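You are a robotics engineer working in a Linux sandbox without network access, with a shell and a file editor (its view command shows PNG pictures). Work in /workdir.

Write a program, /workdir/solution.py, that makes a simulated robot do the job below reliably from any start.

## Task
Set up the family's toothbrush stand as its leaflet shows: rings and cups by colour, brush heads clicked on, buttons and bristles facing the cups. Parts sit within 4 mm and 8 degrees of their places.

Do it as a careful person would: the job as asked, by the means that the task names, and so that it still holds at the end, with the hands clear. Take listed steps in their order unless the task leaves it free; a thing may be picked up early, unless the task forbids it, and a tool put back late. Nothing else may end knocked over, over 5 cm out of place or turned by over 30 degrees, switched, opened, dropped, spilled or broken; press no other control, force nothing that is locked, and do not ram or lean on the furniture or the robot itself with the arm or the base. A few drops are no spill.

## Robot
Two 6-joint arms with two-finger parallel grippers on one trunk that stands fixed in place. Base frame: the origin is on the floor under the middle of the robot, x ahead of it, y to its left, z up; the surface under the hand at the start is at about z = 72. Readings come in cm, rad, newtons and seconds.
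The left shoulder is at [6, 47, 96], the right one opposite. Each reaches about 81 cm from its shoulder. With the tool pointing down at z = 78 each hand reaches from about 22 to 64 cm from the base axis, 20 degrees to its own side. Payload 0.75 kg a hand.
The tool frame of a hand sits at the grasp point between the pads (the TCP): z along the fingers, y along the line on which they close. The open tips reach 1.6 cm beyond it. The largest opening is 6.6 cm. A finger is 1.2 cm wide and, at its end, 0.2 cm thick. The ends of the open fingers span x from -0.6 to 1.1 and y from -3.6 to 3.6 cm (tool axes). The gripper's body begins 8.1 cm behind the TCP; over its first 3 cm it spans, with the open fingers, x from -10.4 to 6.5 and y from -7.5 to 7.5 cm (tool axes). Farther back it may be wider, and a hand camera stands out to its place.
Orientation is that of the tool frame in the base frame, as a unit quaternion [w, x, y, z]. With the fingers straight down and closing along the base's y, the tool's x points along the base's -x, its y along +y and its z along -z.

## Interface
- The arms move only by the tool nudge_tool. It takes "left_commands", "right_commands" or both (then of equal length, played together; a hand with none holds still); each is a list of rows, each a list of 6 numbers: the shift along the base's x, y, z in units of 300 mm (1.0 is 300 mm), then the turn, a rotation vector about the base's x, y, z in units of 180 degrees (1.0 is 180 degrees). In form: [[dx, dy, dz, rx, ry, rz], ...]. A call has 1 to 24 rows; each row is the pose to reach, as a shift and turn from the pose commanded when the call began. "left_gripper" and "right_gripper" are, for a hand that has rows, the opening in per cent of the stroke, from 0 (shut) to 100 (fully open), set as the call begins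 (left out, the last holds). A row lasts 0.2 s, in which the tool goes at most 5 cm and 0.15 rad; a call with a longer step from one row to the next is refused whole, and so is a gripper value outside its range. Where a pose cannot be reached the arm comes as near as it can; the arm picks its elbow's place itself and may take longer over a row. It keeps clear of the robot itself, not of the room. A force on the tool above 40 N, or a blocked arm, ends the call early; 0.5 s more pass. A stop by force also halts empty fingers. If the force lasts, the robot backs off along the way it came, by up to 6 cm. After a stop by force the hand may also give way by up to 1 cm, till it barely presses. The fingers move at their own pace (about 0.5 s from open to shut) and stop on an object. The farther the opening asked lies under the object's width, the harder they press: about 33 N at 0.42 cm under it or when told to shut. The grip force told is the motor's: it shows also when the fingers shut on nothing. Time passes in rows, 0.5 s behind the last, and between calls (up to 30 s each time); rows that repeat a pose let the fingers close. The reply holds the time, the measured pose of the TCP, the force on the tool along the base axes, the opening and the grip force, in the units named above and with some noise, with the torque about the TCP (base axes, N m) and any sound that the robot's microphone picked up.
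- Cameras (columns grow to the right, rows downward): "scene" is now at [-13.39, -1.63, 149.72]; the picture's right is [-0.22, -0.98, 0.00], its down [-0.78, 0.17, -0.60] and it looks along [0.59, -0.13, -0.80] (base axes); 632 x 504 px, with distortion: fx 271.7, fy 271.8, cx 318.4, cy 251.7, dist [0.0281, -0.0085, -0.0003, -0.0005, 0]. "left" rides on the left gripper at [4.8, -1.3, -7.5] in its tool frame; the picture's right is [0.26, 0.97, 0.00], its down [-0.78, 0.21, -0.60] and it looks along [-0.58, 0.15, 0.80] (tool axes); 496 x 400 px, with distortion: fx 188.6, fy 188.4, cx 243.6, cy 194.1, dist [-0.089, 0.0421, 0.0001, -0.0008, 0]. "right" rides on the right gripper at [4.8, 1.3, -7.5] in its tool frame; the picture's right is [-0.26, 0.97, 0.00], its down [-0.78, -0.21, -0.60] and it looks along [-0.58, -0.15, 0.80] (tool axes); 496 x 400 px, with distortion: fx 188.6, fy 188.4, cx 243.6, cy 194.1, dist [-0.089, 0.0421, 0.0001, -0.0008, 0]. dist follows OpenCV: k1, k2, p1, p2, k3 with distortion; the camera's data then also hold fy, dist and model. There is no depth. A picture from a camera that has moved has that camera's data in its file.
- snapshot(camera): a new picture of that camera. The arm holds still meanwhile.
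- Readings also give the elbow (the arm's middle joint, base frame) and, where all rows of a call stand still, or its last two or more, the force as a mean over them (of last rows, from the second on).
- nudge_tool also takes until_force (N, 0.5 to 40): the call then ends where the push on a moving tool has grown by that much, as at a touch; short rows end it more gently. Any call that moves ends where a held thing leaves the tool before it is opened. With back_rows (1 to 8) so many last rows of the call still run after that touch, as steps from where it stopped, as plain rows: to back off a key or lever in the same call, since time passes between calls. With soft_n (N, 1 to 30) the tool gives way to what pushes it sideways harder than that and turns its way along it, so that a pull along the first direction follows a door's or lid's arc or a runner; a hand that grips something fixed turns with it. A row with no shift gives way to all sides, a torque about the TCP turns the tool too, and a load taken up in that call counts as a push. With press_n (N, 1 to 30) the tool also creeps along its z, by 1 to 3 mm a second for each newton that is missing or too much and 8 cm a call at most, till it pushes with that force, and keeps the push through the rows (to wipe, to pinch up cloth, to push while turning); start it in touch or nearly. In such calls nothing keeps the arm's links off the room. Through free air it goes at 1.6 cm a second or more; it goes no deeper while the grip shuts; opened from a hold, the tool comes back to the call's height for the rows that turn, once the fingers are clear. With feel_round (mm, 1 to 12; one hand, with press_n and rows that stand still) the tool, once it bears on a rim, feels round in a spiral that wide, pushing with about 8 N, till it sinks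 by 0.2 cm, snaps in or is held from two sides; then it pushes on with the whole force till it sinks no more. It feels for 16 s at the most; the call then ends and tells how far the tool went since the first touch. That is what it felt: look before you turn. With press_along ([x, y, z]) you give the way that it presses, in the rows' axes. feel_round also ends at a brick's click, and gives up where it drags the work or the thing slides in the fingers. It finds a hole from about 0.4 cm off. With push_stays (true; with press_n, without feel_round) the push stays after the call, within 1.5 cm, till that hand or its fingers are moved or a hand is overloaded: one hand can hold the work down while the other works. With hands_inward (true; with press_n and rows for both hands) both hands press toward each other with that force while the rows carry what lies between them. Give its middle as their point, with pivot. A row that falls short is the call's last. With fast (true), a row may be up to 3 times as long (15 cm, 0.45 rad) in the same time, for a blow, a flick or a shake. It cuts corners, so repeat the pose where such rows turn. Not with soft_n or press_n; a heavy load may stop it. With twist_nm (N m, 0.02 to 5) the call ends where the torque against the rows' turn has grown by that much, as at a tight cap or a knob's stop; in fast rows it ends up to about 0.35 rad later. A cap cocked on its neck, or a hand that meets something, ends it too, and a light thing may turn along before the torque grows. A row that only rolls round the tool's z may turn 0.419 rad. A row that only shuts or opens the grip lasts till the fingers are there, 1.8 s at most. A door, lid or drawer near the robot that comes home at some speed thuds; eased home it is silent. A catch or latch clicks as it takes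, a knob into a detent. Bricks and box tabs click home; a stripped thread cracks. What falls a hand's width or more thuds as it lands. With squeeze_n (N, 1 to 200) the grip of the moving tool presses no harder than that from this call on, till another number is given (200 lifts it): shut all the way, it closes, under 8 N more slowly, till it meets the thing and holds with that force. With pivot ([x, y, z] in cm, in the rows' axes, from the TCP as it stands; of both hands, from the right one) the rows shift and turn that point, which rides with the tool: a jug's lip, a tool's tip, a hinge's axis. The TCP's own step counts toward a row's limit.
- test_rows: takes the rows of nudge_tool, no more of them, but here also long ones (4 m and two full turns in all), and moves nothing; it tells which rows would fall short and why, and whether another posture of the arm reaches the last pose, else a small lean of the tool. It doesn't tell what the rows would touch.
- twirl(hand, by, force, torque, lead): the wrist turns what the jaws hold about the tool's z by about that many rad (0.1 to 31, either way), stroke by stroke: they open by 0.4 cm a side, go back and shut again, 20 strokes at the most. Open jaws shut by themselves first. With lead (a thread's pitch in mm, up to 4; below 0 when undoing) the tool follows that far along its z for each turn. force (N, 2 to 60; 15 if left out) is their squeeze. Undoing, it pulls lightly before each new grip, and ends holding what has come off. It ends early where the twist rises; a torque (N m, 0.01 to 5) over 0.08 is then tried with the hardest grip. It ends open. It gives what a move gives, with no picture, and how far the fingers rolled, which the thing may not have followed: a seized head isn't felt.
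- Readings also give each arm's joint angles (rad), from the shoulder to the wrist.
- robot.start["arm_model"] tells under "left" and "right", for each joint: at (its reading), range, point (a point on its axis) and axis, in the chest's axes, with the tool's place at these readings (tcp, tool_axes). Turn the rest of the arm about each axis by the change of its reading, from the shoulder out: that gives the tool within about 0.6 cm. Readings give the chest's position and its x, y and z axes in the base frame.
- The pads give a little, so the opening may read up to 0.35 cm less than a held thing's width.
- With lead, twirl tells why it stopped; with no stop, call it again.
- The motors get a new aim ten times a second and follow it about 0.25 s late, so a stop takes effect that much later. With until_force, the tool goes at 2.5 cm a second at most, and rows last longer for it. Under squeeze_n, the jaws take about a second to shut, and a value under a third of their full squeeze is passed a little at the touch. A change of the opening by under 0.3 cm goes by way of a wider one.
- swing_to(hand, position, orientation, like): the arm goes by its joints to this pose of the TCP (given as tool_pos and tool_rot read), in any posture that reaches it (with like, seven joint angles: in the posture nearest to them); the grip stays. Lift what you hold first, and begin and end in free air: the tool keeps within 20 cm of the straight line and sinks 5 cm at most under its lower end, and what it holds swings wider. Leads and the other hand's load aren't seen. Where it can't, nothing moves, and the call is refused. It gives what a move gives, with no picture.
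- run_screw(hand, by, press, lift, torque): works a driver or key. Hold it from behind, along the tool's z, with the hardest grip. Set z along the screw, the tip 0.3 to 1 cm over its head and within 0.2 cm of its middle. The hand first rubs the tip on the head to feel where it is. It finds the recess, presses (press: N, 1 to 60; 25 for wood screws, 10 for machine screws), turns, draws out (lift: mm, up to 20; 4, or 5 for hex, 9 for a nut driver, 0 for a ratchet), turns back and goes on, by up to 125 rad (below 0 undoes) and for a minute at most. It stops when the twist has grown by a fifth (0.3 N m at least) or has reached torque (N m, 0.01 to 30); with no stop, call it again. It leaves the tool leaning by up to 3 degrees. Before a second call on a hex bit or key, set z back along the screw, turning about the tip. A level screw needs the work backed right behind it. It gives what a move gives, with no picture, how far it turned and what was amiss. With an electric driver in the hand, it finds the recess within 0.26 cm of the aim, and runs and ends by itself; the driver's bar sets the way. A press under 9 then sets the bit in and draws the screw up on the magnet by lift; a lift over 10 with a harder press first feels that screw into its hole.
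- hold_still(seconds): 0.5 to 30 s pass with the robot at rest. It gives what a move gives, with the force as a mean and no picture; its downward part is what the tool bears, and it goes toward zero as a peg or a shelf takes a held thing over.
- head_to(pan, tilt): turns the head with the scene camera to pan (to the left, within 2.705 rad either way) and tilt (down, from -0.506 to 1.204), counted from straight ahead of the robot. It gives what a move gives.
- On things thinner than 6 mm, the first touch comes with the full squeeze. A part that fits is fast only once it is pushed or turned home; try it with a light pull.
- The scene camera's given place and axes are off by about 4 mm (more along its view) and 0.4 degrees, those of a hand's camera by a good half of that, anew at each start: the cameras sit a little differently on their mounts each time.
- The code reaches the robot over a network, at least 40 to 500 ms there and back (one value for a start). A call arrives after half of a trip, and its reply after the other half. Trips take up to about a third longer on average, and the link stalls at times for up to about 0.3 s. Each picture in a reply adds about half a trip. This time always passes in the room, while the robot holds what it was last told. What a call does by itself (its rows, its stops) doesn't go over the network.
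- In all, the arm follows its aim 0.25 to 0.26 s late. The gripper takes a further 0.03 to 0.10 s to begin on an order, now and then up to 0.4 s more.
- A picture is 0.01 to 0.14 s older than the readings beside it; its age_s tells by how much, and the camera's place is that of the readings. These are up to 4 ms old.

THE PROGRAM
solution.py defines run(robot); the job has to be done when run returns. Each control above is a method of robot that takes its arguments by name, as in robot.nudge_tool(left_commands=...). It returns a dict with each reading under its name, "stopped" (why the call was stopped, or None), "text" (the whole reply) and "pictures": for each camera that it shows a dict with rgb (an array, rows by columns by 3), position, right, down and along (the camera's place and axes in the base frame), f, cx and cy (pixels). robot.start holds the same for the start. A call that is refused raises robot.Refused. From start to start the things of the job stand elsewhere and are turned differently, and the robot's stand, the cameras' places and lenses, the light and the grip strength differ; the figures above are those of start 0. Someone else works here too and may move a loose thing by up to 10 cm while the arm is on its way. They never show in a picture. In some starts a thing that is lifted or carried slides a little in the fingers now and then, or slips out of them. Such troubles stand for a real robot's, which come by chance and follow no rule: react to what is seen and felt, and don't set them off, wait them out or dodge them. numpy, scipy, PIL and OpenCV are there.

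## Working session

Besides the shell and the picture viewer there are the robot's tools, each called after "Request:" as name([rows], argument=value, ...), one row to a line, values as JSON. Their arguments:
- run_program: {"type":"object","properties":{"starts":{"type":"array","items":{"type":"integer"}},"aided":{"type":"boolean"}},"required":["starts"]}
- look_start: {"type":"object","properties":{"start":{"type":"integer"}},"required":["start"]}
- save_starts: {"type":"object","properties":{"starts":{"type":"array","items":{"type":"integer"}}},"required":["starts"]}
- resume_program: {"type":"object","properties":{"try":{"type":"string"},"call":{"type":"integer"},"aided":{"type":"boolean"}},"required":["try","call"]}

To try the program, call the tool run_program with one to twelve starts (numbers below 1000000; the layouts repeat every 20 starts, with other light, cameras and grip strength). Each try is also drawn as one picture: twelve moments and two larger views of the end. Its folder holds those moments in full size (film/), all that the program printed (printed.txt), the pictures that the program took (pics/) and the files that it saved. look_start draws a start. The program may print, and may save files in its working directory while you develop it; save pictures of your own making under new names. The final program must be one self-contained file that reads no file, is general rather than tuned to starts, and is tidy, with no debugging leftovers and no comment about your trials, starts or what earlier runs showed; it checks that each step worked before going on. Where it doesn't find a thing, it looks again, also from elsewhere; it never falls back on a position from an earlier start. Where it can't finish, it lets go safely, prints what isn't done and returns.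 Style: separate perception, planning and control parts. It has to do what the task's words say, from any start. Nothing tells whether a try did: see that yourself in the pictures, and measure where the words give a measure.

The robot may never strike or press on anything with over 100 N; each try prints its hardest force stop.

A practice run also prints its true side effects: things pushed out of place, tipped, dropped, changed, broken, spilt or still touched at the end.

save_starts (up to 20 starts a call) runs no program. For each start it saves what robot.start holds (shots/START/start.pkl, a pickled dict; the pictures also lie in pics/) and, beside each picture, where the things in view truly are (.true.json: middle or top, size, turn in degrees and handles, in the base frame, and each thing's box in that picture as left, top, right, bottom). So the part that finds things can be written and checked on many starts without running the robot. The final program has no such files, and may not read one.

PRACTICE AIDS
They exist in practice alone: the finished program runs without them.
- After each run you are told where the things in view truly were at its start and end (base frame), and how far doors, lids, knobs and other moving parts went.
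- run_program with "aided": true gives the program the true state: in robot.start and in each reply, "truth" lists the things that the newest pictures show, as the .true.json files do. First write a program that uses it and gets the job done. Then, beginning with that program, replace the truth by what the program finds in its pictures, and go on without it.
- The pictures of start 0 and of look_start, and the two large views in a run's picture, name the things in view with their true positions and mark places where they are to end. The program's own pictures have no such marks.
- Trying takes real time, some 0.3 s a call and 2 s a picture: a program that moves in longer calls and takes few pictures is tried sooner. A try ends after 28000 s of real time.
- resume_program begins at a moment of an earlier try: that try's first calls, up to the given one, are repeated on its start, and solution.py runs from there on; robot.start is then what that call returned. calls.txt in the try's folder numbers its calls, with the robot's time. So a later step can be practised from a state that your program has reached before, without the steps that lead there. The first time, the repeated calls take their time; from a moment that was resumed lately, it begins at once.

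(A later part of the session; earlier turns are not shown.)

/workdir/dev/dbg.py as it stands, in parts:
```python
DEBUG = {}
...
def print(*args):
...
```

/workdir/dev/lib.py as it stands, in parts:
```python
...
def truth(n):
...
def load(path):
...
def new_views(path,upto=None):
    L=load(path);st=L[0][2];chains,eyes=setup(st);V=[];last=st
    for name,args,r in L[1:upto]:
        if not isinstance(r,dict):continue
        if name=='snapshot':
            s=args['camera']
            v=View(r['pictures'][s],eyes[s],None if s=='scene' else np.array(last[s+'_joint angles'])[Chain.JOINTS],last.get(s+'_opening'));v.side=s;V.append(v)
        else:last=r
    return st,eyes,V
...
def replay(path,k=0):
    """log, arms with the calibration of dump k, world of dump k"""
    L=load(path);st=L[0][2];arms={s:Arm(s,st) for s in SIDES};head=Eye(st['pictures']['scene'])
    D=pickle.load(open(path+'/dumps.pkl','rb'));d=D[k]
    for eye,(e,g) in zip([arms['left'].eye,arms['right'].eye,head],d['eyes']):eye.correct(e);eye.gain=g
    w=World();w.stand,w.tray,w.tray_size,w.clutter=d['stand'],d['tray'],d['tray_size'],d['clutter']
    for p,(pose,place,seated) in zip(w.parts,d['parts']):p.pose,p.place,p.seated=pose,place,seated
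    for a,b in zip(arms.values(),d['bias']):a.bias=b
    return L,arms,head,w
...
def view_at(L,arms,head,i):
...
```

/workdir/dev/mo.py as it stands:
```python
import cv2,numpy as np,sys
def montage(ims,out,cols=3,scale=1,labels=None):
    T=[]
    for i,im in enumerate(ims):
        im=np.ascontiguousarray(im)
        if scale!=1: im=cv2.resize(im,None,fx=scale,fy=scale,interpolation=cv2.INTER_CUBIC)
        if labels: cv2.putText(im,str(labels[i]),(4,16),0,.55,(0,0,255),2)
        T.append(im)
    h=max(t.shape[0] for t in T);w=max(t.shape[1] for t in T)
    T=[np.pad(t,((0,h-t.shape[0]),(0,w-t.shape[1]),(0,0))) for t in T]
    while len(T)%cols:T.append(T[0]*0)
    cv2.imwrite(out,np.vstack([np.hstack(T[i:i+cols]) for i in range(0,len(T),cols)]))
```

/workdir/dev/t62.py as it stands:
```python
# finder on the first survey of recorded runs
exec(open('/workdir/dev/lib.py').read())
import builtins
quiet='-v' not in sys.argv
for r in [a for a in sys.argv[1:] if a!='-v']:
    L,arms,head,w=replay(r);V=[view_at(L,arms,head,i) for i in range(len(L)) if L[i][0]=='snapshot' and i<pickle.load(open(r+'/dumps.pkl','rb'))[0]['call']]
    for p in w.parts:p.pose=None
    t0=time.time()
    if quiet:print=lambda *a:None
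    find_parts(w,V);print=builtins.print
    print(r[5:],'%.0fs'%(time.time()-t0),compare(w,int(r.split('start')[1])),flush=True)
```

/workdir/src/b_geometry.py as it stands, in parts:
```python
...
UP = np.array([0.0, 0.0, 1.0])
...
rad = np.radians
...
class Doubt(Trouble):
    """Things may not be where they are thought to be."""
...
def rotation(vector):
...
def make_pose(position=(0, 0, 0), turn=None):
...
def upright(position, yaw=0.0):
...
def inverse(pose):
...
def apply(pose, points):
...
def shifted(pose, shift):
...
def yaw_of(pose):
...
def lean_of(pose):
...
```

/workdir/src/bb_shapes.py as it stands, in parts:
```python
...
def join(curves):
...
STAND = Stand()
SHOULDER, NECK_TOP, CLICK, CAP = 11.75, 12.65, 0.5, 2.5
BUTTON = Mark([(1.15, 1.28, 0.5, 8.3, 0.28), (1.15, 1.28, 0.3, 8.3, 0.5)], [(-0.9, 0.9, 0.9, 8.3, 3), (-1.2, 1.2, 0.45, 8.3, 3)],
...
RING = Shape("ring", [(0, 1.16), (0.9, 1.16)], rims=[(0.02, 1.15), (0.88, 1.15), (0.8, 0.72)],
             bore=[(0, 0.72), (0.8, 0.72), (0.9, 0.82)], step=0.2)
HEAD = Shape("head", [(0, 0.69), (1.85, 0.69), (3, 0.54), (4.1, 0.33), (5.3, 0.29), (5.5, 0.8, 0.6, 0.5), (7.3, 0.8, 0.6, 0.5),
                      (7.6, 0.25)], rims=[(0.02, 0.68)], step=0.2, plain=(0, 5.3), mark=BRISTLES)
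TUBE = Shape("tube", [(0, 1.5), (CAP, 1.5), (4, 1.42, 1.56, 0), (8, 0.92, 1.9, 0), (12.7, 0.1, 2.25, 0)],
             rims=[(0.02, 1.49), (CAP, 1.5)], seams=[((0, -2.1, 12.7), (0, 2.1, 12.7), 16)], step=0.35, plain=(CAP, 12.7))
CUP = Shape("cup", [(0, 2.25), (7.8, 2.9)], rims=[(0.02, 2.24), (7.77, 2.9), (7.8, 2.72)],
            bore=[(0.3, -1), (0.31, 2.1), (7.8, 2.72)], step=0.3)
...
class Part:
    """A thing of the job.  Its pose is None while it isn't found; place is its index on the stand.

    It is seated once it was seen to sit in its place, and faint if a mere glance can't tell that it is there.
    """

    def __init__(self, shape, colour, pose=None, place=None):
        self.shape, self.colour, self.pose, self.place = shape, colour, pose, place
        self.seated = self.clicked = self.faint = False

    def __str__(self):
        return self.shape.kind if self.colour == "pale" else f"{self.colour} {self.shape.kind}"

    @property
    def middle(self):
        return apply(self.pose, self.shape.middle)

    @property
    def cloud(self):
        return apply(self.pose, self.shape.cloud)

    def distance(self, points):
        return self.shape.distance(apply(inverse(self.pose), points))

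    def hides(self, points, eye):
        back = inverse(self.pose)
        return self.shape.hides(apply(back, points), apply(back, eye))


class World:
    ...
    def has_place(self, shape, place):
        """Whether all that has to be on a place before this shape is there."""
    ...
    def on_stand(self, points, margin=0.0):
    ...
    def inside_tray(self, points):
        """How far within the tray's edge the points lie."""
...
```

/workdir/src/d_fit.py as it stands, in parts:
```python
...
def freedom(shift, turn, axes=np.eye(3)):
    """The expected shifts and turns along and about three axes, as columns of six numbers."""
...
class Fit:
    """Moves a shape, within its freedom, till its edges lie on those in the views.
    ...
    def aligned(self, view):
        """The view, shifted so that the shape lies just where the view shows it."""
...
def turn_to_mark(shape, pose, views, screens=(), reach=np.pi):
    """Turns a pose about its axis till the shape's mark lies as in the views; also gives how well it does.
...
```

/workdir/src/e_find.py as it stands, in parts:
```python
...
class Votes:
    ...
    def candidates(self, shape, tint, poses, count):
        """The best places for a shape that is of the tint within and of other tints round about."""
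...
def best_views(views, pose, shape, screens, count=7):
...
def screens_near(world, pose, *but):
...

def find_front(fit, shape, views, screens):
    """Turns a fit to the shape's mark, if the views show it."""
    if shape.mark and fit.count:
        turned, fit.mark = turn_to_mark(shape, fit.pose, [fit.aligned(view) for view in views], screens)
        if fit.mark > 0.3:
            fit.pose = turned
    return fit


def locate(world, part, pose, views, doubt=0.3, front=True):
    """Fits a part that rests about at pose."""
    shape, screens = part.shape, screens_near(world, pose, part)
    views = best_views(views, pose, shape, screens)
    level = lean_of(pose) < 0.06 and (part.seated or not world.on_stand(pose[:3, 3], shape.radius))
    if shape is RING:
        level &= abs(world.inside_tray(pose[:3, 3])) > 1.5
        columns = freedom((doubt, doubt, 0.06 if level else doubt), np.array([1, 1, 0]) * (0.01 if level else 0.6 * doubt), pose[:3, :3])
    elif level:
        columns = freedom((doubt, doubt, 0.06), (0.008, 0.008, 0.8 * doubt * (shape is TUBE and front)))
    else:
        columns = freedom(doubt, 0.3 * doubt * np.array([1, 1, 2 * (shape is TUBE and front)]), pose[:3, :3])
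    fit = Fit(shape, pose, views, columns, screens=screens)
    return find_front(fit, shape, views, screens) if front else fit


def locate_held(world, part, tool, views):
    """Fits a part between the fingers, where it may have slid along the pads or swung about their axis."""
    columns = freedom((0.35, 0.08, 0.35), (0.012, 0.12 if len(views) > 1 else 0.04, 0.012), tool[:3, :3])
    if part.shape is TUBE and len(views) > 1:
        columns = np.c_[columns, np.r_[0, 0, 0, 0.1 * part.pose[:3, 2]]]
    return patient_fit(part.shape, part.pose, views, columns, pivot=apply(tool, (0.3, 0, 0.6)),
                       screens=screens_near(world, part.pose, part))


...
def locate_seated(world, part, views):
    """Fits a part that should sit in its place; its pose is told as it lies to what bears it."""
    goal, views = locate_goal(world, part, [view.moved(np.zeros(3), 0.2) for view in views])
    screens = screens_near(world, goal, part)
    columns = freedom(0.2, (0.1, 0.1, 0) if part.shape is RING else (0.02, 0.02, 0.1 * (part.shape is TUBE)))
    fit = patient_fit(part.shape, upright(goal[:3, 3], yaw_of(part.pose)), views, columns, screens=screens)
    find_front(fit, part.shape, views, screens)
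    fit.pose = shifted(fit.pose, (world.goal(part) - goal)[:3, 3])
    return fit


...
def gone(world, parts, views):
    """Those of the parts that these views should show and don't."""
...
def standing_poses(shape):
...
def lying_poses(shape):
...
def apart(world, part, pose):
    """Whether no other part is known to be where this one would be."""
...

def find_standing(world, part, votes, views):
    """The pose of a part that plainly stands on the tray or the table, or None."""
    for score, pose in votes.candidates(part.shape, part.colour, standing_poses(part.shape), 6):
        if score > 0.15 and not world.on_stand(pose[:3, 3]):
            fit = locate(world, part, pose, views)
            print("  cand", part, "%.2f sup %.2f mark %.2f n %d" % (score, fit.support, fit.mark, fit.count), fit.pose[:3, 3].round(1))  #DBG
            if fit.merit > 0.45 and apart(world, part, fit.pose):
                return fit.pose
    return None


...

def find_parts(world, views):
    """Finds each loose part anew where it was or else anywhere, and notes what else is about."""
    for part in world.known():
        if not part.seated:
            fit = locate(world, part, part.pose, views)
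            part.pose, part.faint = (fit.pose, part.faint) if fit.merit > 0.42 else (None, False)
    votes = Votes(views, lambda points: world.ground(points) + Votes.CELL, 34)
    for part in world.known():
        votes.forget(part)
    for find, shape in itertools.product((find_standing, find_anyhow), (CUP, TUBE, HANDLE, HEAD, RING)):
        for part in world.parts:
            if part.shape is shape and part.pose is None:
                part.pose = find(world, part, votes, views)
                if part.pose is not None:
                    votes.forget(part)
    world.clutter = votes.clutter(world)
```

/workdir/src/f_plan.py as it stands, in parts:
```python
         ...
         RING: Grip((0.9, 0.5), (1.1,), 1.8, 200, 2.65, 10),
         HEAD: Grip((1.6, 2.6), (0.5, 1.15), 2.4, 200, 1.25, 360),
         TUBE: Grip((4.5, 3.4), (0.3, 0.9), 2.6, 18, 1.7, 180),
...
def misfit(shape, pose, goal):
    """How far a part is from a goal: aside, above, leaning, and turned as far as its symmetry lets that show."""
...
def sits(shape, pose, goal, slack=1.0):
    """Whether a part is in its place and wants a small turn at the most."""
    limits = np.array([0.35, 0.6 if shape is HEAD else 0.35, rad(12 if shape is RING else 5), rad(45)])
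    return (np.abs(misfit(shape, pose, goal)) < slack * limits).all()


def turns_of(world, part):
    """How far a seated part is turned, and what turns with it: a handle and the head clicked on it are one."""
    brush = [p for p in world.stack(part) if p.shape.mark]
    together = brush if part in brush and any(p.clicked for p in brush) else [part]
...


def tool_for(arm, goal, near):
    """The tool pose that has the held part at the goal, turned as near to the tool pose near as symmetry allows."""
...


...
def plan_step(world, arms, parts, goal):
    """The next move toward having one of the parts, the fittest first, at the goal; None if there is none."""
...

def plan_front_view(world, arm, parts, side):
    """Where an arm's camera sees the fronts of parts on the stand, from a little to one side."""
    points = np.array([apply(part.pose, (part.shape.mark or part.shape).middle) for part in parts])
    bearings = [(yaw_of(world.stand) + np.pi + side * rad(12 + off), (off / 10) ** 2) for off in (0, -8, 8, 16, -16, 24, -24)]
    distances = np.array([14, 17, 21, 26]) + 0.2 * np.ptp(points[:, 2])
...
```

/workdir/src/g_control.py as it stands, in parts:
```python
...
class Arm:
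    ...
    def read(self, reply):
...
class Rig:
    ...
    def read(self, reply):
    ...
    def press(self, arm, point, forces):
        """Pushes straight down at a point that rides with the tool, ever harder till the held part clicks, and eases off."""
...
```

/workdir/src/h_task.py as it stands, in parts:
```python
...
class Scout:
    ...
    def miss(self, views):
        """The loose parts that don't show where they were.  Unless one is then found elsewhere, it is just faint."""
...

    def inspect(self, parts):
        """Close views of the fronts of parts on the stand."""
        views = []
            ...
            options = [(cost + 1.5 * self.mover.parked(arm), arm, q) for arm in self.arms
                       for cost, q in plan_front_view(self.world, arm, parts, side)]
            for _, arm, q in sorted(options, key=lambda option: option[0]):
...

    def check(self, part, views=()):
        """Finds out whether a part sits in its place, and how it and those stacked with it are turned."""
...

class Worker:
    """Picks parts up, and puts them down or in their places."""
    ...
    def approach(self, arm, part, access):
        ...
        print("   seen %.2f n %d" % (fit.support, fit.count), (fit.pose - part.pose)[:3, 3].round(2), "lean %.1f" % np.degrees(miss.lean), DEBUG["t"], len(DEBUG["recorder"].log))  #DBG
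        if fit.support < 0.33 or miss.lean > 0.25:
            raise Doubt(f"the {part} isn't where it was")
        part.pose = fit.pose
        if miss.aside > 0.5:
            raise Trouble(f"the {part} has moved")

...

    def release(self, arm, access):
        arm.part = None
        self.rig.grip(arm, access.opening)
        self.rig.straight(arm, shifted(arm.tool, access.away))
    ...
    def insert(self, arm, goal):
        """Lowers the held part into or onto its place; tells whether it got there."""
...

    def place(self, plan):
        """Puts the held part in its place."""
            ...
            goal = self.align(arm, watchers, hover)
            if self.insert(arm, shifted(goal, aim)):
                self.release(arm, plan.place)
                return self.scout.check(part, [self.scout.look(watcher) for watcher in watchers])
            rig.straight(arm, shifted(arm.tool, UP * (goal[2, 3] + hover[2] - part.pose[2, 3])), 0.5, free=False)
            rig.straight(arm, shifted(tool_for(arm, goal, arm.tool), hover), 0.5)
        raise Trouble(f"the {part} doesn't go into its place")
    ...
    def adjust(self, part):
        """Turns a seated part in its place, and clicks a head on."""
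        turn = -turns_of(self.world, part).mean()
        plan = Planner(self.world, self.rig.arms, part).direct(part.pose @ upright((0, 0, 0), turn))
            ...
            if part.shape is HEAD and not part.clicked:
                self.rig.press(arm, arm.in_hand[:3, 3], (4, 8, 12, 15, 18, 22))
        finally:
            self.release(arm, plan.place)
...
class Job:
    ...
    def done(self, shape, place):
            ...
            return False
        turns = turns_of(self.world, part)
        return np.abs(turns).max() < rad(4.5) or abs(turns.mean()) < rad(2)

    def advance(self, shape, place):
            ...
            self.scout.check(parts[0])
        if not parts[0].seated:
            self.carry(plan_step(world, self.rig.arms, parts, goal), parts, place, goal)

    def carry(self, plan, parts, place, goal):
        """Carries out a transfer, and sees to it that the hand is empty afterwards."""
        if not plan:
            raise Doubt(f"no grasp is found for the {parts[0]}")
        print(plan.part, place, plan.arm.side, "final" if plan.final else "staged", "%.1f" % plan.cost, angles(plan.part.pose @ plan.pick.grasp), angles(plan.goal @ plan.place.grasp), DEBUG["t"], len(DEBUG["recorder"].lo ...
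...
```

```bash
cd /workdir && cp -r src /tmp/src_ctx7 && python3 - <<'EOF'
import re
def sub(f,a,b,n=1):
    s=open(f).read(); assert s.count(a)>=1,(f,a); assert n!=1 or s.count(a)==1,(f,a,s.count(a)); open(f,'w').write(s.replace(a,b))
B,E,F,H='src/bb_shapes.py','src/e_find.py','src/f_plan.py','src/h_task.py'
sub(B,"11.75, 12.65, 0.5, 2.5","11.75, 12.65, 0.85, 2.5")
sub(B,'''    It is seated once it was seen to sit in its place, and faint if a mere glance can't tell that it is there.
''','''    It is seated once it was seen to sit in its place, studied if its front was seen from close by before
    it was picked up, and faint if a mere glance can't tell that it is there.
''')
sub(B,"self.seated = self.clicked = self.faint = False","self.seated = self.clicked = self.studied = self.faint = False")
sub(E,'''def find_front(fit, shape, views, screens):
    """Turns a fit to the shape's mark, if the views show it."""
    if shape.mark and fit.count:
        turned, fit.mark = turn_to_mark(shape, fit.pose, [fit.aligned(view) for view in views], screens)
''','''def find_front(fit, shape, views, screens, slides=(0,)):
    """Turns a fit to the shape's mark, if the views show it; it may also slide along its axis."""
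    if shape.mark and fit.count:
        views = [fit.aligned(view) for view in views]
        turned, fit.mark = max((turn_to_mark(shape, fit.pose @ make_pose(UP * slide), views, screens) for slide in slides),
                               key=lambda answer: answer[1])
''')
sub(E,'''    columns = freedom(0.2, (0.1, 0.1, 0) if part.shape is RING else (0.02, 0.02, 0.1 * (part.shape is TUBE)))
''','''    lean = {RING: 0.1, HEAD: 0.015 if part.clicked else 0.05}.get(part.shape, 0.02)
    columns = freedom(0.2, (lean, lean, 0.1 * (part.shape is TUBE)))
''')
sub(E,'''    find_front(fit, part.shape, views, screens)
    fit.pose = shifted''','''    find_front(fit, part.shape, views, screens, np.linspace(-0.45, 0.45, 7) if part.shape is HEAD else (0,))
    fit.pose = shifted''')
sub(F,"2.4, 200, 1.25, 360)","2.4, 200, 0.9, 360)")
sub(F,"rad(12 if shape is RING else 5), rad(45)","rad(12 if shape in (RING, HEAD) else 5), rad(45)")
s=open(F).read();i=s.index("def turns_of");j=s.index("def tool_for");open(F,'w').write(s[:i]+s[j:])
sub(F,'''def plan_front_view(world, arm, parts, side):
    """Where an arm's camera sees the fronts of parts on the stand, from a little to one side."""''','''def plan_front_view(world, arm, parts, front, side):
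    """Where an arm's camera sees parts whose fronts have this bearing, from a little to one side."""''')
sub(F,"[(yaw_of(world.stand) + np.pi + side * rad(12 + off)","[(front + side * rad(12 + off)")
sub(H,'''    def inspect(self, parts):
        """Close views of the fronts of parts on the stand."""''','''    def inspect(self, parts, front):
        """Close views of parts whose fronts have this bearing."""''')
sub(H,"plan_front_view(self.world, arm, parts, side)]","plan_front_view(self.world, arm, parts, front, side)]")
s=open(H).read();i=s.index("    def check(self, part, views=()):");j=s.index("class Worker")
new='''    def study(self, part):
        """Finds finely how a standing part is turned."""
        views = self.inspect([part], yaw_of(part.pose)) if lean_of(part.pose) < 0.2 else []
        fit = locate(self.world, part, part.pose, views)
        part.studied = fit.support > 0.33 and fit.mark > 0.5
        print("   study %.2f mark %.2f views %d" % (fit.support, fit.mark, len(views)), (fit.pose - part.pose)[:3, 3].round(2), "yaw %.1f -> %.1f" % tuple(np.degrees([yaw_of(part.pose), yaw_of(fit.pose)])), DEBUG["t"], len(DEBUG["recorder"].log))  #DBG
        if part.studied:
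            part.pose = fit.pose
        elif gone(self.world, [part], views):
            raise Doubt(f"the {part} isn't seen where it was")

    def check(self, part, views=()):
        """Finds out whether a part sits in its place, and how it and those stacked with it are turned."""
        world = self.world
        stack = world.stack(part)
        fronts = [] if part.shape is CUP and len(views) > 1 else self.inspect(stack, yaw_of(world.goal(part)))
        for i, each in enumerate(stack if fronts or views else ()):
            fit, goal = locate_seated(world, each, fronts + list(views)), world.goal(each)
            print("   seat", each, "%.2f mark %.2f n %d fronts %d" % (fit.support, fit.mark, fit.count, len(fronts)), "aside %.2f above %.2f lean %.1f turn %.1f" % tuple(misfit(each.shape, fit.pose, goal) * np.array([1, 1, 57.3, 57.3])), DEBUG["t"], len(DEBUG["recorder"].log))  #DBG
            trusted = each.seated or each.clicked
            if each.shape.mark and fronts and fit.mark < 0.3 and not trusted:
                fit.pose = fit.pose @ upright((0, 0, 0), rad(120) - misfit(each.shape, fit.pose, goal).turned)
            seen = fit.support > 0.3 or trusted and (fit.support > 0.2 or fit.count < 30)
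            slack = 1 if not trusted else 2 if each.shape is CUP else 3
            each.seated = seen and sits(each.shape, fit.pose, goal, slack)
            upheld = each.seated and (each.clicked or each.shape is not HEAD)
            each.pose = upright(goal[:3, 3], yaw_of(fit.pose)) if upheld else fit.pose
            if not each.seated:
                for rider in stack[i:]:
                    rider.seated = False
                if not seen:
                    raise Doubt(f"the {each} isn't seen in its place")
                return


'''
open(H,'w').write(s[:i]+new+s[j:])
sub(H,'''            if self.insert(arm, shifted(goal, aim)):
                self.release(arm, plan.place)
''','''            if self.insert(arm, shifted(goal, aim)):
                if part.studied:
                    self.click(arm)
                self.release(arm, plan.place)
''')
sub(H,'''    def place(self, plan):''','''    def click(self, arm):
        self.rig.press(arm, arm.in_hand[:3, 3], (4, 8, 12, 15, 18, 22))

    def place(self, plan):''')
sub(H,"self.rig.press(arm, arm.in_hand[:3, 3], (4, 8, 12, 15, 18, 22))\n        finally","self.click(arm)\n        finally")
sub(H,"turn = -turns_of(self.world, part).mean()","turn = -misfit(part.shape, part.pose, self.world.goal(part)).turned")
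sub(H,'''        turns = turns_of(self.world, part)
        return np.abs(turns).max() < rad(4.5) or abs(turns.mean()) < rad(2)
''','''        return abs(misfit(shape, part.pose, self.world.goal(part)).turned) < rad(5)
''')
sub(H,'''        if not parts[0].seated:
            self.carry(plan_step(world, self.rig.arms, parts, goal), parts, place, goal)
''','''        if not parts[0].seated:
            plan = plan_step(world, self.rig.arms, parts, goal)
            if plan and plan.final and shape is HEAD:
                self.scout.study(plan.part)
                plan = plan_step(world, self.rig.arms, [plan.part], goal)
            self.carry(plan, parts, place, goal)
''')
sub(H,'''    def release(self, arm, access):
        arm.part = None
''','''    def release(self, arm, access):
        arm.part = None
''')
EOF
grep -n "turns_of" src/*.py dev/t30.py; python3 build.py dev; export OMP_NUM_THREADS=1 OPENBLAS_NUM_THREADS=1; python3 dev/t62.py runs/018_start4 -v | cut -c1-200
```

```text
2354 lines
  cand blue cup 0.35 sup 0.40 mark 0.00 n 1205 [ 42.1 -27.1  73.1]
  cand blue cup 0.22 sup 0.12 mark 0.00 n 1187 [ 80.3 -47.5  72. ]
  cand blue cup 0.20 sup 0.14 mark 0.00 n 1236 [ 79.8 -38.7  72.3]
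  cand pink cup 0.46 sup 0.59 mark 0.00 n 1239 [31.5 26.  73.1]
  cand green cup 0.46 sup 0.54 mark 0.00 n 1207 [43.  29.4 73.1]
  cand yellow cup 0.46 sup 0.53 mark 0.00 n 1173 [ 33.5 -16.4  73.1]
  cand orange tube 0.48 sup 0.57 mark 0.00 n 905 [ 41.2 -17.2  73.2]
  cand handle 0.42 sup 0.60 mark 0.88 n 1322 [52.2 27.3 73.1]
  cand handle 0.40 sup 0.55 mark 0.81 n 1276 [57.7 22.1 73.1]
  cand handle 0.39 sup 0.51 mark 0.86 n 1334 [ 58.1 -20.3  73.1]
  cand handle 0.38 sup 0.55 mark 0.73 n 1328 [ 52.6 -25.   73. ]
  cand head 0.58 sup 0.46 mark 0.66 n 384 [38.8 11.5 73.1]
  cand head 0.53 sup 0.61 mark 0.78 n 418 [38.9  4.5 73.1]
  cand head 0.51 sup 0.58 mark 0.57 n 388 [39.  -9.4 73.1]
  cand head 0.45 sup 0.53 mark 0.46 n 425 [39.  -2.4 73.1]
  cand blue ring 0.72 sup 0.53 mark 0.00 n 576 [29.5 -3.1 73.1]
  cand pink ring 0.66 sup 0.38 mark 0.00 n 572 [27.3 14.8 72.5]
  cand pink ring 0.21 sup 0.23 mark 0.00 n 506 [29.4 28.7 72.2]
  cand pink ring 0.20 sup 0.13 mark 0.00 n 535 [32.8 28.9 72.3]
  cand green ring 0.39 sup 0.33 mark 0.00 n 587 [ 28.1 -10.7  72.6]
  cand green ring 0.35 sup 0.22 mark 0.00 n 587 [ 55.7 -34.2  72.2]
  cand green ring 0.27 sup 0.17 mark 0.00 n 540 [ 55.1 -48.9  72.3]
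  cand green ring 0.27 sup 0.15 mark 0.00 n 571 [ 53.5 -46.4  72.2]
  cand green ring 0.26 sup 0.18 mark 0.00 n 513 [ 67.3 -57.5  72.2]
  cand green ring 0.25 sup 0.13 mark 0.00 n 582 [ 60.3 -34.4  72.2]
  cand yellow ring 0.63 sup 0.39 mark 0.00 n 586 [28.9  5.7 72.8]
  cand yellow ring 0.35 sup 0.16 mark 0.00 n 522 [73.  52.8 72.2]
  cand yellow ring 0.34 sup 0.19 mark 0.00 n 586 [63.  34.9 72.3]
  cand yellow ring 0.29 sup 0.21 mark 0.00 n 586 [55.8 41.3 72.2]
  cand yellow ring 0.28 sup 0.18 mark 0.00 n 548 [54.  49.1 72.1]
  cand yellow ring 0.27 sup 0.17 mark 0.00 n 587 [68.7 38.9 72.2]
  more blue cup 0.35 sup 0.40 mark 0.00 n 1205 lean 1 [ 42.1 -27.1  73.1]
  more blue cup 0.22 sup 0.12 mark 0.00 n 1187 lean 1 [ 80.3 -47.5  72. ]
  more blue cup 0.20 sup 0.14 mark 0.00 n 1236 lean 2 [ 79.8 -38.7  72.3]
  more blue cup 0.27 sup 0.14 mark 0.00 n 1258 lean 83 [ 81.7 -51.   74.4]
  more blue cup 0.23 sup 0.21 mark 0.00 n 1181 lean 81 [ 79.9 -43.2  74. ]
  more blue cup 0.23 sup 0.09 mark 0.00 n 1133 lean 84 [ 41.8 -31.8  74.7]
  more blue cup 0.30 sup 0.13 mark 0.00 n 1119 lean 8 [51.5 13.7 73.8]
  more pink ring 0.66 sup 0.38 mark 0.00 n 572 lean 14 [27.3 14.8 72.5]
  more pink ring 0.21 sup 0.23 mark 0.00 n 520 lean 11 [47.7  5.6 74.1]
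  more pink ring 0.21 sup 0.23 mark 0.00 n 506 lean 20 [29.4 28.7 72.2]
  more pink ring 0.20 sup 0.13 mark 0.00 n 535 lean 15 [32.8 28.9 72.3]
  more pink ring 0.59 sup 0.24 mark 0.00 n 457 lean 99 [26.9 14.9 73.3]
  more pink ring 0.29 sup 0.11 mark 0.00 n 368 lean 96 [31.2 22.5 74.3]
  more pink ring 0.25 sup 0.45 mark 0.00 n 429 lean 85 [47.2  6.3 75.1]
  more pink ring 0.24 sup 0.21 mark 0.00 n 332 lean 103 [29.1 28.9 74.1]
  more pink ring 0.24 sup 0.21 mark 0.00 n 431 lean 76 [32.9 29.6 72.7]
  more green ring 0.39 sup 0.33 mark 0.00 n 587 lean 3 [ 28.1 -10.7  72.6]
  more green ring 0.35 sup 0.22 mark 0.00 n 587 lean 0 [ 55.7 -34.2  72.2]
  more green ring 0.27 sup 0.17 mark 0.00 n 540 lean 0 [ 55.1 -48.9  72.3]
  more green ring 0.27 sup 0.15 mark 0.00 n 571 lean 0 [ 53.5 -46.4  72.2]
  more green ring 0.44 sup 0.28 mark 0.00 n 449 lean 106 [ 27.9 -10.4  73.2]
  more green ring 0.32 sup 0.21 mark 0.00 n 590 lean 74 [ 66.3 -58.   73.4]
  more green ring 0.30 sup 0.37 mark 0.00 n 447 lean 91 [47.3 -4.1 75.4]
  more green ring 0.28 sup 0.09 mark 0.00 n 370 lean 87 [44.4 25.9 74.2]
  more green ring 0.27 sup 0.13 mark 0.00 n 429 lean 87 [44.9 33.2 73.5]
  more green ring 0.26 sup 0.17 mark 0.00 n 425 lean 101 [ 55.4 -34.1  73.5]
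  more green ring 0.24 sup 0.21 mark 0.00 n 455 lean 82 [ 53.1 -48.2  73. ]
  more green ring 0.24 sup 0.13 mark 0.00 n 462 lean 102 [ 60.7 -33.7  73.4]
  more green ring 0.23 sup 0.20 mark 0.00 n 589 lean 82 [ 73.1 -54.2  73.4]
  more green ring 0.23 sup 0.21 mark 0.00 n 427 lean 88 [ 53.3 -43.5  73. ]
  more yellow ring 0.63 sup 0.39 mark 0.00 n 586 lean 16 [28.9  5.7 72.8]
  more yellow ring 0.35 sup 0.16 mark 0.00 n 522 lean 0 [73.  52.8 72.2]
  more yellow ring 0.34 sup 0.19 mark 0.00 n 586 lean 0 [63.  34.9 72.3]
  more yellow ring 0.29 sup 0.21 mark 0.00 n 586 lean 0 [55.8 41.3 72.2]
  more yellow ring 0.58 sup 0.36 mark 0.00 n 465 lean 88 [29.1  5.8 73.6]
  more yellow ring 0.38 sup 0.17 mark 0.00 n 421 lean 89 [74.  52.8 73.2]
  more yellow ring 0.38 sup 0.20 mark 0.00 n 429 lean 96 [52.7 49.  73.4]
  more yellow ring 0.32 sup 0.12 mark 0.00 n 454 lean 97 [60.7 52.9 73.5]
  more yellow ring 0.31 sup 0.10 mark 0.00 n 441 lean 90 [64.8 52.7 73.2]
  more yellow ring 0.30 sup 0.16 mark 0.00 n 494 lean 81 [63.3 34.  73. ]
  more yellow ring 0.29 sup 0.27 mark 0.00 n 442 lean 91 [ 47.5 -11.2  75.3]
  more yellow ring 0.28 sup 0.18 mark 0.00 n 491 lean 92 [69.4 38.1 73.9]
  more yellow ring 0.24 sup 0.12 mark 0.00 n 509 lean 101 [ 34.2 -14.   73.7]
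  more yellow ring 0.24 sup 0.26 mark 0.00 n 438 lean 93 [54.4 41.3 73.5]
018_start4 39s ha(3 1 2 y-1) riB(6 -1 2 L4) blue rinsing cup MISSING ha(5 2 2 y-2) riP(3 -1 0 L14) cuP(2 -1 2) ha(2 1 2 y-1) green name ring MISSING cuG(2 1 2) ha(5 2 1 y-2) riY(4 -0 -1 L16) cuY(6 2 2
```

```bash
cd /workdir && python3 - <<'EOF'
exec(open('/workdir/dev/lib.py').read())
for n in range(20):
    print(n,' | '.join('%s %s %s t%s'%(t['name'][:3],np.round(t['centre'],1).tolist(),np.round(t['size'],1).tolist()[2:],t.get('tilt')) for t in truth(n) if 'ring' in t['name'] and (abs(t['centre'][2]-73.35)>.08 or t.get('tilt'))))
print(truth(4)[0])
EOF
```

```text
0 blu [27.2, -0.8, 73.0] [0.9] t31 | pin [25.7, 8.6, 72.4] [0.9] t0 | gre [26.7, -6.8, 72.4] [0.9] t0
1 
2 
3 pin [26.6, 18.8, 72.4] [0.9] t0 | gre [27.0, -1.1, 72.9] [0.9] t25
4 pin [27.0, 14.8, 72.9] [0.9] t26 | gre [27.5, -10.6, 73.1] [0.9] t39
5 blu [31.6, -12.7, 72.4] [0.9] t0 | yel [30.9, -3.5, 72.4] [0.9] t0
6 blu [26.4, 5.2, 72.4] [0.9] t0 | pin [26.6, 16.2, 72.4] [0.9] t0
7 blu [31.4, 5.3, 72.4] [0.9] t0 | gre [30.9, -7.6, 72.4] [0.9] t0
8 blu [32.3, -0.9, 73.0] [0.9] t33 | pin [32.1, 13.7, 72.9] [0.9] t28
9 pin [32.0, 3.5, 72.9] [0.9] t26 | yel [32.5, -2.8, 73.0] [0.9] t38
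10 
11 yel [26.8, 9.0, 72.4] [0.9] t0
12 gre [26.0, -8.0, 72.4] [0.9] t0
13 gre [26.8, -2.3, 72.4] [0.9] t0
14 blu [25.8, 5.9, 72.4] [0.9] t0 | pin [26.4, 17.3, 72.4] [0.9] t0
15 pin [31.6, 11.5, 72.4] [0.9] t0 | yel [32.2, 6.1, 73.0] [0.9] t29
16 
17 pin [26.1, 16.4, 72.4] [0.9] t0
18 pin [25.9, 7.8, 72.4] [0.9] t0 | gre [27.5, -10.1, 73.1] [0.9] t41 | yel [26.5, 3.1, 72.4] [0.9] t0
19 yel [27.6, 7.2, 73.1] [0.9] t47
{'name': 'toothbrush handle', 'centre': [57.5, 22.0, 80.1], 'size': [2.6, 2.6, 14.4], 'yaw': -65.0, 'tilt': 0, 'foot_top_z': [72.9, 87.3], 'box': [213, 234, 229, 259]}
```

```bash
cd /workdir && export OMP_NUM_THREADS=1 OPENBLAS_NUM_THREADS=1; cat > dev/t68.py <<'EOF'
exec(open('/workdir/dev/lib.py').read())
for r in sorted(glob.glob('runs/01[578]_*')):
    try: L,arms,head,w=replay(r)
    except Exception as e: continue
    V=[view_at(L,arms,head,i) for i in range(len(L)) if L[i][0]=='snapshot' and i<pickle.load(open(r+'/dumps.pkl','rb'))[0]['call']]
    out=[]
    for e in (arms['left'].eye,arms['right'].eye):
        W=[v for v in V if v.eye is e]
        G=np.concatenate([np.linalg.norm(np.hypot(*v.gradients),axis=2)[~v.blocked][::7] for v in W])
        f=Fit(STAND,w.stand,W,freedom(.2,(0,0,.01)))
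        S=np.concatenate([np.linalg.norm(np.hypot(*[cv2.GaussianBlur(g,(0,0),2) for g in v.gradients]),axis=2)[~v.blocked][::7] for v in W])
        out.append('p50 %.1f p97 %.0f wide97 %.0f ratio %.2f bright %.0f stand %.2f'%(np.percentile(G,50),np.percentile(G,97),np.percentile(S,97),np.percentile(G,99)/np.percentile(S,99),113/e.gain[1],f.support))
    print(r[5:].ljust(12),' || '.join(out),flush=True)
EOF
python3 dev/t68.py
```

```text
015_start0   p50 3.8 p97 57 wide97 31 ratio 1.98 bright 123 stand 0.45 || p50 4.4 p97 64 wide97 32 ratio 2.03 bright 140 stand 0.41
015_start1   p50 3.6 p97 63 wide97 30 ratio 2.27 bright 123 stand 0.48 || p50 4.4 p97 64 wide97 31 ratio 2.21 bright 137 stand 0.48
015_start10  p50 3.5 p97 61 wide97 28 ratio 2.31 bright 99 stand 0.57 || p50 3.6 p97 43 wide97 25 ratio 1.81 bright 94 stand 0.47
015_start2   p50 4.1 p97 61 wide97 31 ratio 2.14 bright 125 stand 0.46 || p50 3.8 p97 53 wide97 27 ratio 2.06 bright 107 stand 0.50
015_start3   p50 3.8 p97 63 wide97 33 ratio 2.06 bright 115 stand 0.51 || p50 3.9 p97 55 wide97 28 ratio 2.04 bright 106 stand 0.51
015_start7   p50 3.9 p97 69 wide97 33 ratio 2.26 bright 135 stand 0.48 || p50 4.0 p97 53 wide97 28 ratio 2.00 bright 125 stand 0.46
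017_start0   p50 3.7 p97 57 wide97 31 ratio 1.99 bright 124 stand 0.45 || p50 4.4 p97 63 wide97 32 ratio 2.03 bright 140 stand 0.41
017_start1   p50 3.6 p97 62 wide97 29 ratio 2.28 bright 122 stand 0.48 || p50 4.4 p97 64 wide97 31 ratio 2.21 bright 136 stand 0.48
017_start7   p50 3.8 p97 69 wide97 32 ratio 2.27 bright 135 stand 0.47 || p50 4.0 p97 53 wide97 28 ratio 1.99 bright 125 stand 0.47
018_start11  p50 4.0 p97 64 wide97 33 ratio 2.10 bright 134 stand 0.47 || p50 4.0 p97 65 wide97 29 ratio 2.35 bright 130 stand 0.49
018_start13  p50 3.8 p97 66 wide97 32 ratio 2.21 bright 128 stand 0.47 || p50 3.9 p97 51 wide97 29 ratio 1.78 bright 136 stand 0.38
018_start14  p50 3.9 p97 58 wide97 30 ratio 2.09 bright 117 stand 0.46 || p50 3.9 p97 58 wide97 27 ratio 2.23 bright 113 stand 0.49
018_start25  p50 3.3 p97 54 wide97 27 ratio 2.10 bright 104 stand 0.53 || p50 3.5 p97 54 wide97 28 ratio 2.00 bright 102 stand 0.54
018_start4   p50 3.5 p97 54 wide97 28 ratio 2.03 bright 114 stand 0.48 || p50 4.0 p97 45 wide97 27 ratio 1.72 bright 119 stand 0.41
018_start46  p50 3.7 p97 57 wide97 30 ratio 2.02 bright 100 stand 0.54 || p50 3.7 p97 53 wide97 28 ratio 2.06 bright 105 stand 0.51
```

```bash
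cd /workdir && python3 - <<'EOF'
def sub(f,a,b,n=1):
    s=open(f).read(); assert s.count(a)>=1,(f,a); assert n!=1 or s.count(a)==1,(f,a,s.count(a)); open(f,'w').write(s.replace(a,b))
B,E,F,H='src/bb_shapes.py','src/e_find.py','src/f_plan.py','src/h_task.py'
s=open(E).read();i=s.index("def find_standing");j=s.index("def find_parts")
new='''def perches(world, shape, pose):
    """The poses that a part found about at pose may have: at the tray's edge, a ring may lean on it or lie beside it."""
    middle = apply(pose, shape.middle)
    if shape is not RING or abs(world.inside_tray(middle)) > 2:
        return [pose]
    local = apply(inverse(world.tray), middle)
    axis = np.argmax(np.abs(local[:2]) - world.tray_size)
    hinge = np.cross(UP, world.tray[:3, axis]) * np.sign(local[axis])
    poses = []
    for level, lean in ((STAND.TRAY, 0), (STAND.TABLE, 0), (STAND.TABLE, rad(27)), (STAND.TABLE, rad(42))):
        height = world.stand[2, 3] + level + shape.radius * np.sin(lean) + shape.middle[2] * np.cos(lean)
        poses.append(make_pose((*middle[:2], height), rotation(hinge * lean)) @ make_pose(-shape.middle))
    return poses + [pose] * int(lean_of(pose) > 1)


def weigh(world, part, score, pose, views):
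    """How likely a part is about at a pose for which the colours give this score, and its fitted pose."""
    if score < 0.15:
        return 0, None
    fit = max((locate(world, part, perch, views) for perch in perches(world, part.shape, pose)), key=lambda fit: fit.merit)
    print("  cand", part, "%.2f sup %.2f mark %.2f n %d lean %.0f" % (score, fit.support, fit.mark, fit.count, np.degrees(lean_of(fit.pose))), fit.pose[:3, 3].round(1))  #DBG
    if fit.support < 0.3 or not apart(world, part, fit.pose):
        return 0, None
    return fit.merit + score / 2 - 0.2 * world.on_stand(pose[:3, 3]), fit.pose


def find_standing(world, part, votes, views):
    """The pose of a part that plainly stands on the tray or the table, or None."""
    options = votes.candidates(part.shape, part.colour, standing_poses(part.shape), 6)
    fits = (weigh(world, part, score, pose, views) for score, pose in options if not world.on_stand(pose[:3, 3]))
    return next((pose for likelihood, pose in fits if likelihood > 0.65), None)


def find_anyhow(world, part, votes, views):
    """The likeliest pose of a part that may stand, lie or have dropped into its place, or None."""
    options = (votes.candidates(part.shape, part.colour, standing_poses(part.shape), 4)
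               + votes.candidates(part.shape, part.colour, lying_poses(part.shape), 10))
    if world.has_place(part.shape, part.place):
        options.append((0.55, world.goal(part)))
    likelihood, pose = max((weigh(world, part, *option, views) for option in options), key=lambda fit: fit[0])
    return pose if likelihood > 0.52 else None


'''
open(E,'w').write(s[:i]+new+s[j:])
EOF
export OMP_NUM_THREADS=1 OPENBLAS_NUM_THREADS=1; (python3 dev/t62.py runs/018_start4 runs/015_start3 -v | grep -v "handle 0\|head 0" | cut -c1-400 > /tmp/a.txt &  python3 dev/t62.py runs/015_start0 runs/018_start14 runs/018_start13 | cut -c1-400; wait); cat /tmp/a.txt
```

```text
015_start0 27s ha(-1 1 -1 y-1) riB(0 3 -1 L37) cuB(1 2 -2) ha(1 3 -2 y-1) riP(-0 2 0) cuP(0 1 -1) ha(-1 1 -2 y-0) riG(1 3 -1 L26) cuG(-1 2 -3) ha(1 3 -2 y-2) riY(0 3 -0) cuY(0 2 -2) tuO(1 2 0 y-0) he(-1 1 -1 y2) he(-1 3 -0 y-3) he(-0 2 -0 y-4)
018_start14 33s ha(4 3 -1 y-1) riB(5 2 -0) cuB(5 2 -1) ha(5 2 -0 y1) riP(4 3 -0) cuP(4 3 -1) ha(4 3 -1 y-2) riG(5 2 -0) cuG(4 3 -2) ha(5 2 -0 y-1) riY(4 3 -0) cuY(5 2 -2) tuO(6 3 1 y-5 L98) he(4 3 -0 y-5) he(4 3 -1 y-6) he(4 2 -0 y2)
018_start13 33s ha(1 -5 3 y-1) riB(1 -4 3) cuB(-0 -5 1 L86) ha(-0 -4 2 y-0) riP(1 -4 5 L5) cuP(1 -4 3) ha(1 -5 3 y-1) riG(-0 -4 2 L5) cuG(1 -4 3) ha(-0 -4 1 y-1) riY(1 -4 3) cuY(0 -4 2) tuO(-1 -3 3 y-0) he(0 -4 3 y-3) he(0 -4 3 y4) he(-0 -4 3 y-2)
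  cand blue cup 0.35 sup 0.40 mark 0.00 n 1205 lean 1 [ 42.1 -27.1  73.1]
  cand blue cup 0.22 sup 0.12 mark 0.00 n 1187 lean 1 [ 80.3 -47.5  72. ]
  cand blue cup 0.20 sup 0.14 mark 0.00 n 1236 lean 2 [ 79.8 -38.7  72.3]
  cand pink cup 0.46 sup 0.59 mark 0.00 n 1239 lean 0 [31.5 26.  73.1]
  cand green cup 0.46 sup 0.54 mark 0.00 n 1207 lean 1 [43.  29.4 73.1]
  cand yellow cup 0.46 sup 0.53 mark 0.00 n 1173 lean 1 [ 33.5 -16.4  73.1]
  cand orange tube 0.48 sup 0.57 mark 0.00 n 905 lean 0 [ 41.2 -17.2  73.2]
  cand blue ring 0.72 sup 0.53 mark 0.00 n 576 lean 4 [29.5 -3.1 73.1]
  cand pink ring 0.66 sup 0.48 mark 0.00 n 559 lean 26 [27.4 14.7 72.7]
  cand green ring 0.39 sup 0.47 mark 0.00 n 525 lean 46 [ 28.4 -10.7  72.9]
  cand yellow ring 0.63 sup 0.52 mark 0.00 n 588 lean 5 [29.   5.7 73.4]
  cand blue cup 0.35 sup 0.40 mark 0.00 n 1205 lean 1 [ 42.1 -27.1  73.1]
  cand blue cup 0.22 sup 0.12 mark 0.00 n 1187 lean 1 [ 80.3 -47.5  72. ]
  cand blue cup 0.20 sup 0.14 mark 0.00 n 1236 lean 2 [ 79.8 -38.7  72.3]
  cand blue cup 0.27 sup 0.14 mark 0.00 n 1258 lean 83 [ 81.7 -51.   74.4]
  cand blue cup 0.23 sup 0.21 mark 0.00 n 1181 lean 81 [ 79.9 -43.2  74. ]
  cand blue cup 0.23 sup 0.09 mark 0.00 n 1133 lean 84 [ 41.8 -31.8  74.7]
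  cand blue cup 0.55 sup 0.13 mark 0.00 n 1119 lean 8 [51.5 13.7 73.8]
018_start4 35s ha(3 1 2 y-1) riB(6 -1 2 L4) cuB(6 3 2) ha(5 2 2 y-2) riP(2 -1 3 L26) cuP(2 -1 2) ha(2 1 2 y-1) riG(6 -1 1 L46) cuG(2 1 2) ha(5 2 1 y-2) riY(4 -0 5 L5) cuY(6 2 2) tuO(5 2 4 y0) he(3 -0 2 y-8) he(3 0 2 y1) he(4 1 2 y2)
  cand blue cup 0.50 sup 0.52 mark 0.00 n 1212 lean 2 [ 44.  -18.5  73.1]
  cand pink cup 0.46 sup 0.59 mark 0.00 n 1235 lean 0 [30.5 27.1 73.1]
  cand green cup 0.51 sup 0.53 mark 0.00 n 1207 lean 0 [41.3 30.6 73. ]
  cand yellow cup 0.44 sup 0.61 mark 0.00 n 1176 lean 1 [ 29.5 -11.   73. ]
  cand orange tube 0.53 sup 0.55 mark 0.00 n 870 lean 0 [ 46.  -33.5  72.3]
  cand blue ring 0.59 sup 0.60 mark 0.00 n 587 lean 2 [28.3  4.1 73.1]
  cand pink ring 0.75 sup 0.69 mark 0.00 n 551 lean 4 [26.5 18.9 72.1]
  cand green ring 0.61 sup 0.55 mark 0.00 n 568 lean 27 [27.2 -0.9 72.6]
  cand yellow ring 0.66 sup 0.75 mark 0.00 n 576 lean 5 [28.5  9.8 73.1]
015_start3 27s ha(-2 2 1 y-2) riB(-0 2 2) cuB(1 2 2) ha(0 3 1 y1) riP(-1 1 2 L4) cuP(-1 1 2) ha(-2 2 1 y-2) riG(-0 2 1 L27) cuG(-2 1 1) ha(1 3 2 y-1) riY(-1 2 2 L5) cuY(1 2 1) tuO(1 2 4 y-1) he(-1 1 2 y1) he(-1 2 2 y-5) he(-1 2 2 y-0)
```

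```bash
cd /workdir && python3 - <<'EOF'
def sub(f,a,b,n=1):
    s=open(f).read(); assert s.count(a)>=1,(f,a); assert n!=1 or s.count(a)==1,(f,a,s.count(a)); open(f,'w').write(s.replace(a,b))
B,E,F,H='src/bb_shapes.py','src/e_find.py','src/f_plan.py','src/h_task.py'
s=open(E).read();i=s.index("def perches");j=s.index("def weigh");s=s[:i]+s[j:]
i=s.index("def locate(");j=s.index("def locate_held")
new='''def perches(world, shape, pose):
    """Other poses that a part found about at pose may have: at the tray's edge, a ring may lean on it or lie beside it."""
    middle = apply(pose, shape.middle)
    if shape is RING and abs(world.inside_tray(middle)) < 2:
        local = apply(inverse(world.tray), middle)
        axis = np.argmax(np.abs(local[:2]) - world.tray_size)
        hinge = np.cross(UP, world.tray[:3, axis]) * np.sign(local[axis])
        for level, lean in ((STAND.TRAY, 0), (STAND.TABLE, 0), (STAND.TABLE, rad(27)), (STAND.TABLE, rad(42))):
            height = world.stand[2, 3] + level + shape.radius * np.sin(lean) + shape.middle[2] * np.cos(lean)
            yield make_pose((*middle[:2], height), rotation(hinge * lean)) @ make_pose(-shape.middle)


def play_of(world, part, pose, doubt, front):
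    """The freedom of a part that rests about at pose."""
    shape = part.shape
    level = lean_of(pose) < 0.06 and (part.seated or not world.on_stand(pose[:3, 3], shape.radius))
    if shape is RING:
        level &= abs(world.inside_tray(pose[:3, 3])) > 1.5
        return freedom((doubt, doubt, 0.06 if level else 0.5 * doubt), np.array([1, 1, 0]) * (0.01 if level else 0.4 * doubt), pose[:3, :3])
    if level:
        return freedom((doubt, doubt, 0.06), (0.008, 0.008, 0.8 * doubt * (shape is TUBE and front)))
    return freedom(doubt, 0.3 * doubt * np.array([1, 1, 2 * (shape is TUBE and front)]), pose[:3, :3])


def locate(world, part, pose, views, doubt=0.3, front=True):
    """Fits a part that rests about at pose."""
    shape, screens = part.shape, screens_near(world, pose, part)
    views = best_views(views, pose, shape, screens)
    fits = [Fit(shape, start, views, play_of(world, part, start, doubt, front), screens=screens)
            for start in (pose, *perches(world, shape, pose))]
    fit = max(fits, key=lambda fit: fit.support + 0.03 * (fit is fits[0] and part.pose is pose))
    return find_front(fit, shape, views, screens) if front else fit


'''
open(E,'w').write(s[:i]+new+s[j:])
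sub(E,"fit = max((locate(world, part, perch, views) for perch in perches(world, part.shape, pose)), key=lambda fit: fit.merit)","fit = locate(world, part, pose, views)")
sub(H,'''        if fit.support < 0.33 or miss.lean > 0.25:
            raise Doubt(f"the {part} isn't where it was")
        part.pose = fit.pose
        if miss.aside > 0.5:
''','''        if fit.support < 0.33 or miss.lean > 0.25 and part.shape is not RING:
            raise Doubt(f"the {part} isn't where it was")
        part.pose = fit.pose
        if miss.aside > 0.5 or miss.lean > 0.25:
''')
EOF
export OMP_NUM_THREADS=1 OPENBLAS_NUM_THREADS=1; (python3 dev/t62.py runs/018_start4 runs/015_start3 | cut -c1-400 > /tmp/a.txt &  python3 dev/t62.py runs/015_start0 runs/017_start0 | cut -c1-400; wait); cat /tmp/a.txt; cat dev/t30.py
```

```text
015_start0 26s ha(-1 1 -1 y-1) riB(0 3 -1 L35) cuB(1 2 -2) ha(1 3 -2 y-1) riP(-0 2 0) cuP(0 1 -1) ha(-1 1 -2 y-0) riG(-0 3 0) cuG(-1 2 -3) ha(1 3 -2 y-2) riY(0 3 -0) cuY(0 2 -2) tuO(1 2 0 y-0) he(-1 1 -1 y2) he(-1 3 -0 y-3) he(-0 2 -0 y-4)
017_start0 25s ha(-1 2 -1 y-1) riB(0 2 -1 L37) cuB(1 2 -2) ha(1 2 -2 y-1) riP(-0 2 0) cuP(-0 1 -1) ha(-1 2 -1 y-1) riG(-0 2 -0) cuG(-1 2 -2) ha(1 2 -2 y-2) riY(-0 3 -0) cuY(1 2 -2) tuO(1 2 -0 y-0) he(-1 2 -1 y4) he(-1 3 -0 y-2) he(-0 2 -1 y-3)
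018_start4 32s ha(3 1 2 y-1) riB(6 -1 2 L3) cuB(6 3 2) ha(5 2 2 y-2) riP(3 -1 3 L27) cuP(2 -1 2) ha(2 1 2 y-1) riG(6 -1 1 L46) cuG(2 1 2) ha(5 2 1 y-2) riY(4 -1 3) cuY(6 2 2) tuO(5 2 4 y0) he(3 -0 2 y-8) he(3 0 2 y1) he(4 1 2 y2)
015_start3 26s ha(-2 2 1 y-2) riB(-0 2 2) cuB(1 2 2) ha(0 3 1 y1) riP(-0 1 2) cuP(-1 1 2) ha(-2 2 1 y-2) riG(-0 2 1 L30) cuG(-2 1 1) ha(1 3 2 y-1) riY(-0 2 2 L5) cuY(1 2 1) tuO(1 2 4 y-1) he(-1 1 2 y1) he(-1 2 2 y-5) he(-1 2 2 y-0)
exec(open('/workdir/dev/lib.py').read())
st=pickle.load(open('shots/0/start.pkl','rb'));arms=[Arm(s,st) for s in SIDES]
def true_world(n):
    w=World();T=truth(n);off=np.array([t['centre'] for t in T if 'handle' in t['name']]).mean(0)-[54.75,.875,80.1];off[2]=0
    w.stand=upright(np.array([57.2,.9,75.2])+off);w.tray=w.stand@make_pose((-12.7,0,-2.3));w.tray_size=np.array([16.3,28.4])
    T=T+[dict(name='brush head',centre=np.array([38.4,-9.8,76.7])+off,yaw=-100)]
    for t in T:
        sh=shape_of(t['name']);p=next((p for p in w.parts if p.shape is sh and p.pose is None and (p.colour=='pale' or p.colour in t['name'])),None)
        if p is None:continue
        p.pose=true_pose(t)
        if p.pose[2,3]<71.5:p.pose=shifted(resting(sh,rotation(UP*rad({11:-125,13:-84,14:0}[n]))@rotation([0,np.pi/2,0])),np.r_[t['centre'][:2],72])
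        if sh is HANDLE:w.clutter=np.vstack([w.clutter,circle(p.pose[:3,3]+UP*.9,1.7,14)[0]])
    w.clutter=np.vstack([w.clutter,circle(np.array([33,-24.7,73.8])+off,1.9,14)[0],[[66+.2*z,y,72+z]+off for z in range(22) for y in range(-14,16)]])
    return w
def ang(T):
    z=T[:3,2];return 'h%.0f t%.0f%s'%(np.degrees(np.arctan2(-T[0,1],T[1,1])),np.degrees(np.arccos(-z[2])),'F' if T[2,0]>.05 else '')
if __name__=='__main__':
  for a in arms:
    for sh in SURVEY_SHIFTS:
        bad=[(i,round(float(a.chain.strain(a.stance(*np.array(p)+np.r_[sh,0,0,0]))),1)) for i,p in enumerate(SURVEY) if not a.chain.strain(a.stance(*np.array(p)+np.r_[sh,0,0,0]))<3]
        if bad and a is arms[0] and sys.argv[1]=='0':print(sh,bad)
  for n in map(int,sys.argv[1:]):
    w=true_world(n);out=[];t0=time.time()
    for shape,place in STEPS:
        for leg in range(4):
            P=candidates(w,shape,place);goal=w.goal(P[0],place);tr=plan_step(w,arms,P,goal)
            if not tr:out.append('%s%d NONE'%(shape.kind,place));P[0].pose=goal;P[0].seated=True;w.assign(P[0],place);break
            out.append('%s%d%s%s%.0f'%(shape.kind[:2] if tr.part.shape is shape else '['+str(tr.part)+']',place,tr.arm.side[0],'' if tr.final else '*',tr.cost))
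            tr.part.pose=tr.goal
            if tr.part in P:w.assign(tr.part,place)
            if tr.final:
                tr.part.seated=True
                if shape is not CUP and shape is not RING:
                    c=[min([c for a in arms for c,q in plan_front_view(w,a,w.stack(tr.part),side)],default=99) for side in(-1,1)]
                    ad=[Planner(w,arms,p).direct(p.pose@upright((0,0,0),.1)) for p in w.stack(tr.part) if p.shape is not RING]
                    out[-1]+='(v%.0f,%.0f a%s)'%(*c,','.join('%.0f'%x.cost if x else 'X' for x in ad))
                break
    print(n,'%.0fs'%(time.time()-t0),' '.join(out),flush=True)
```

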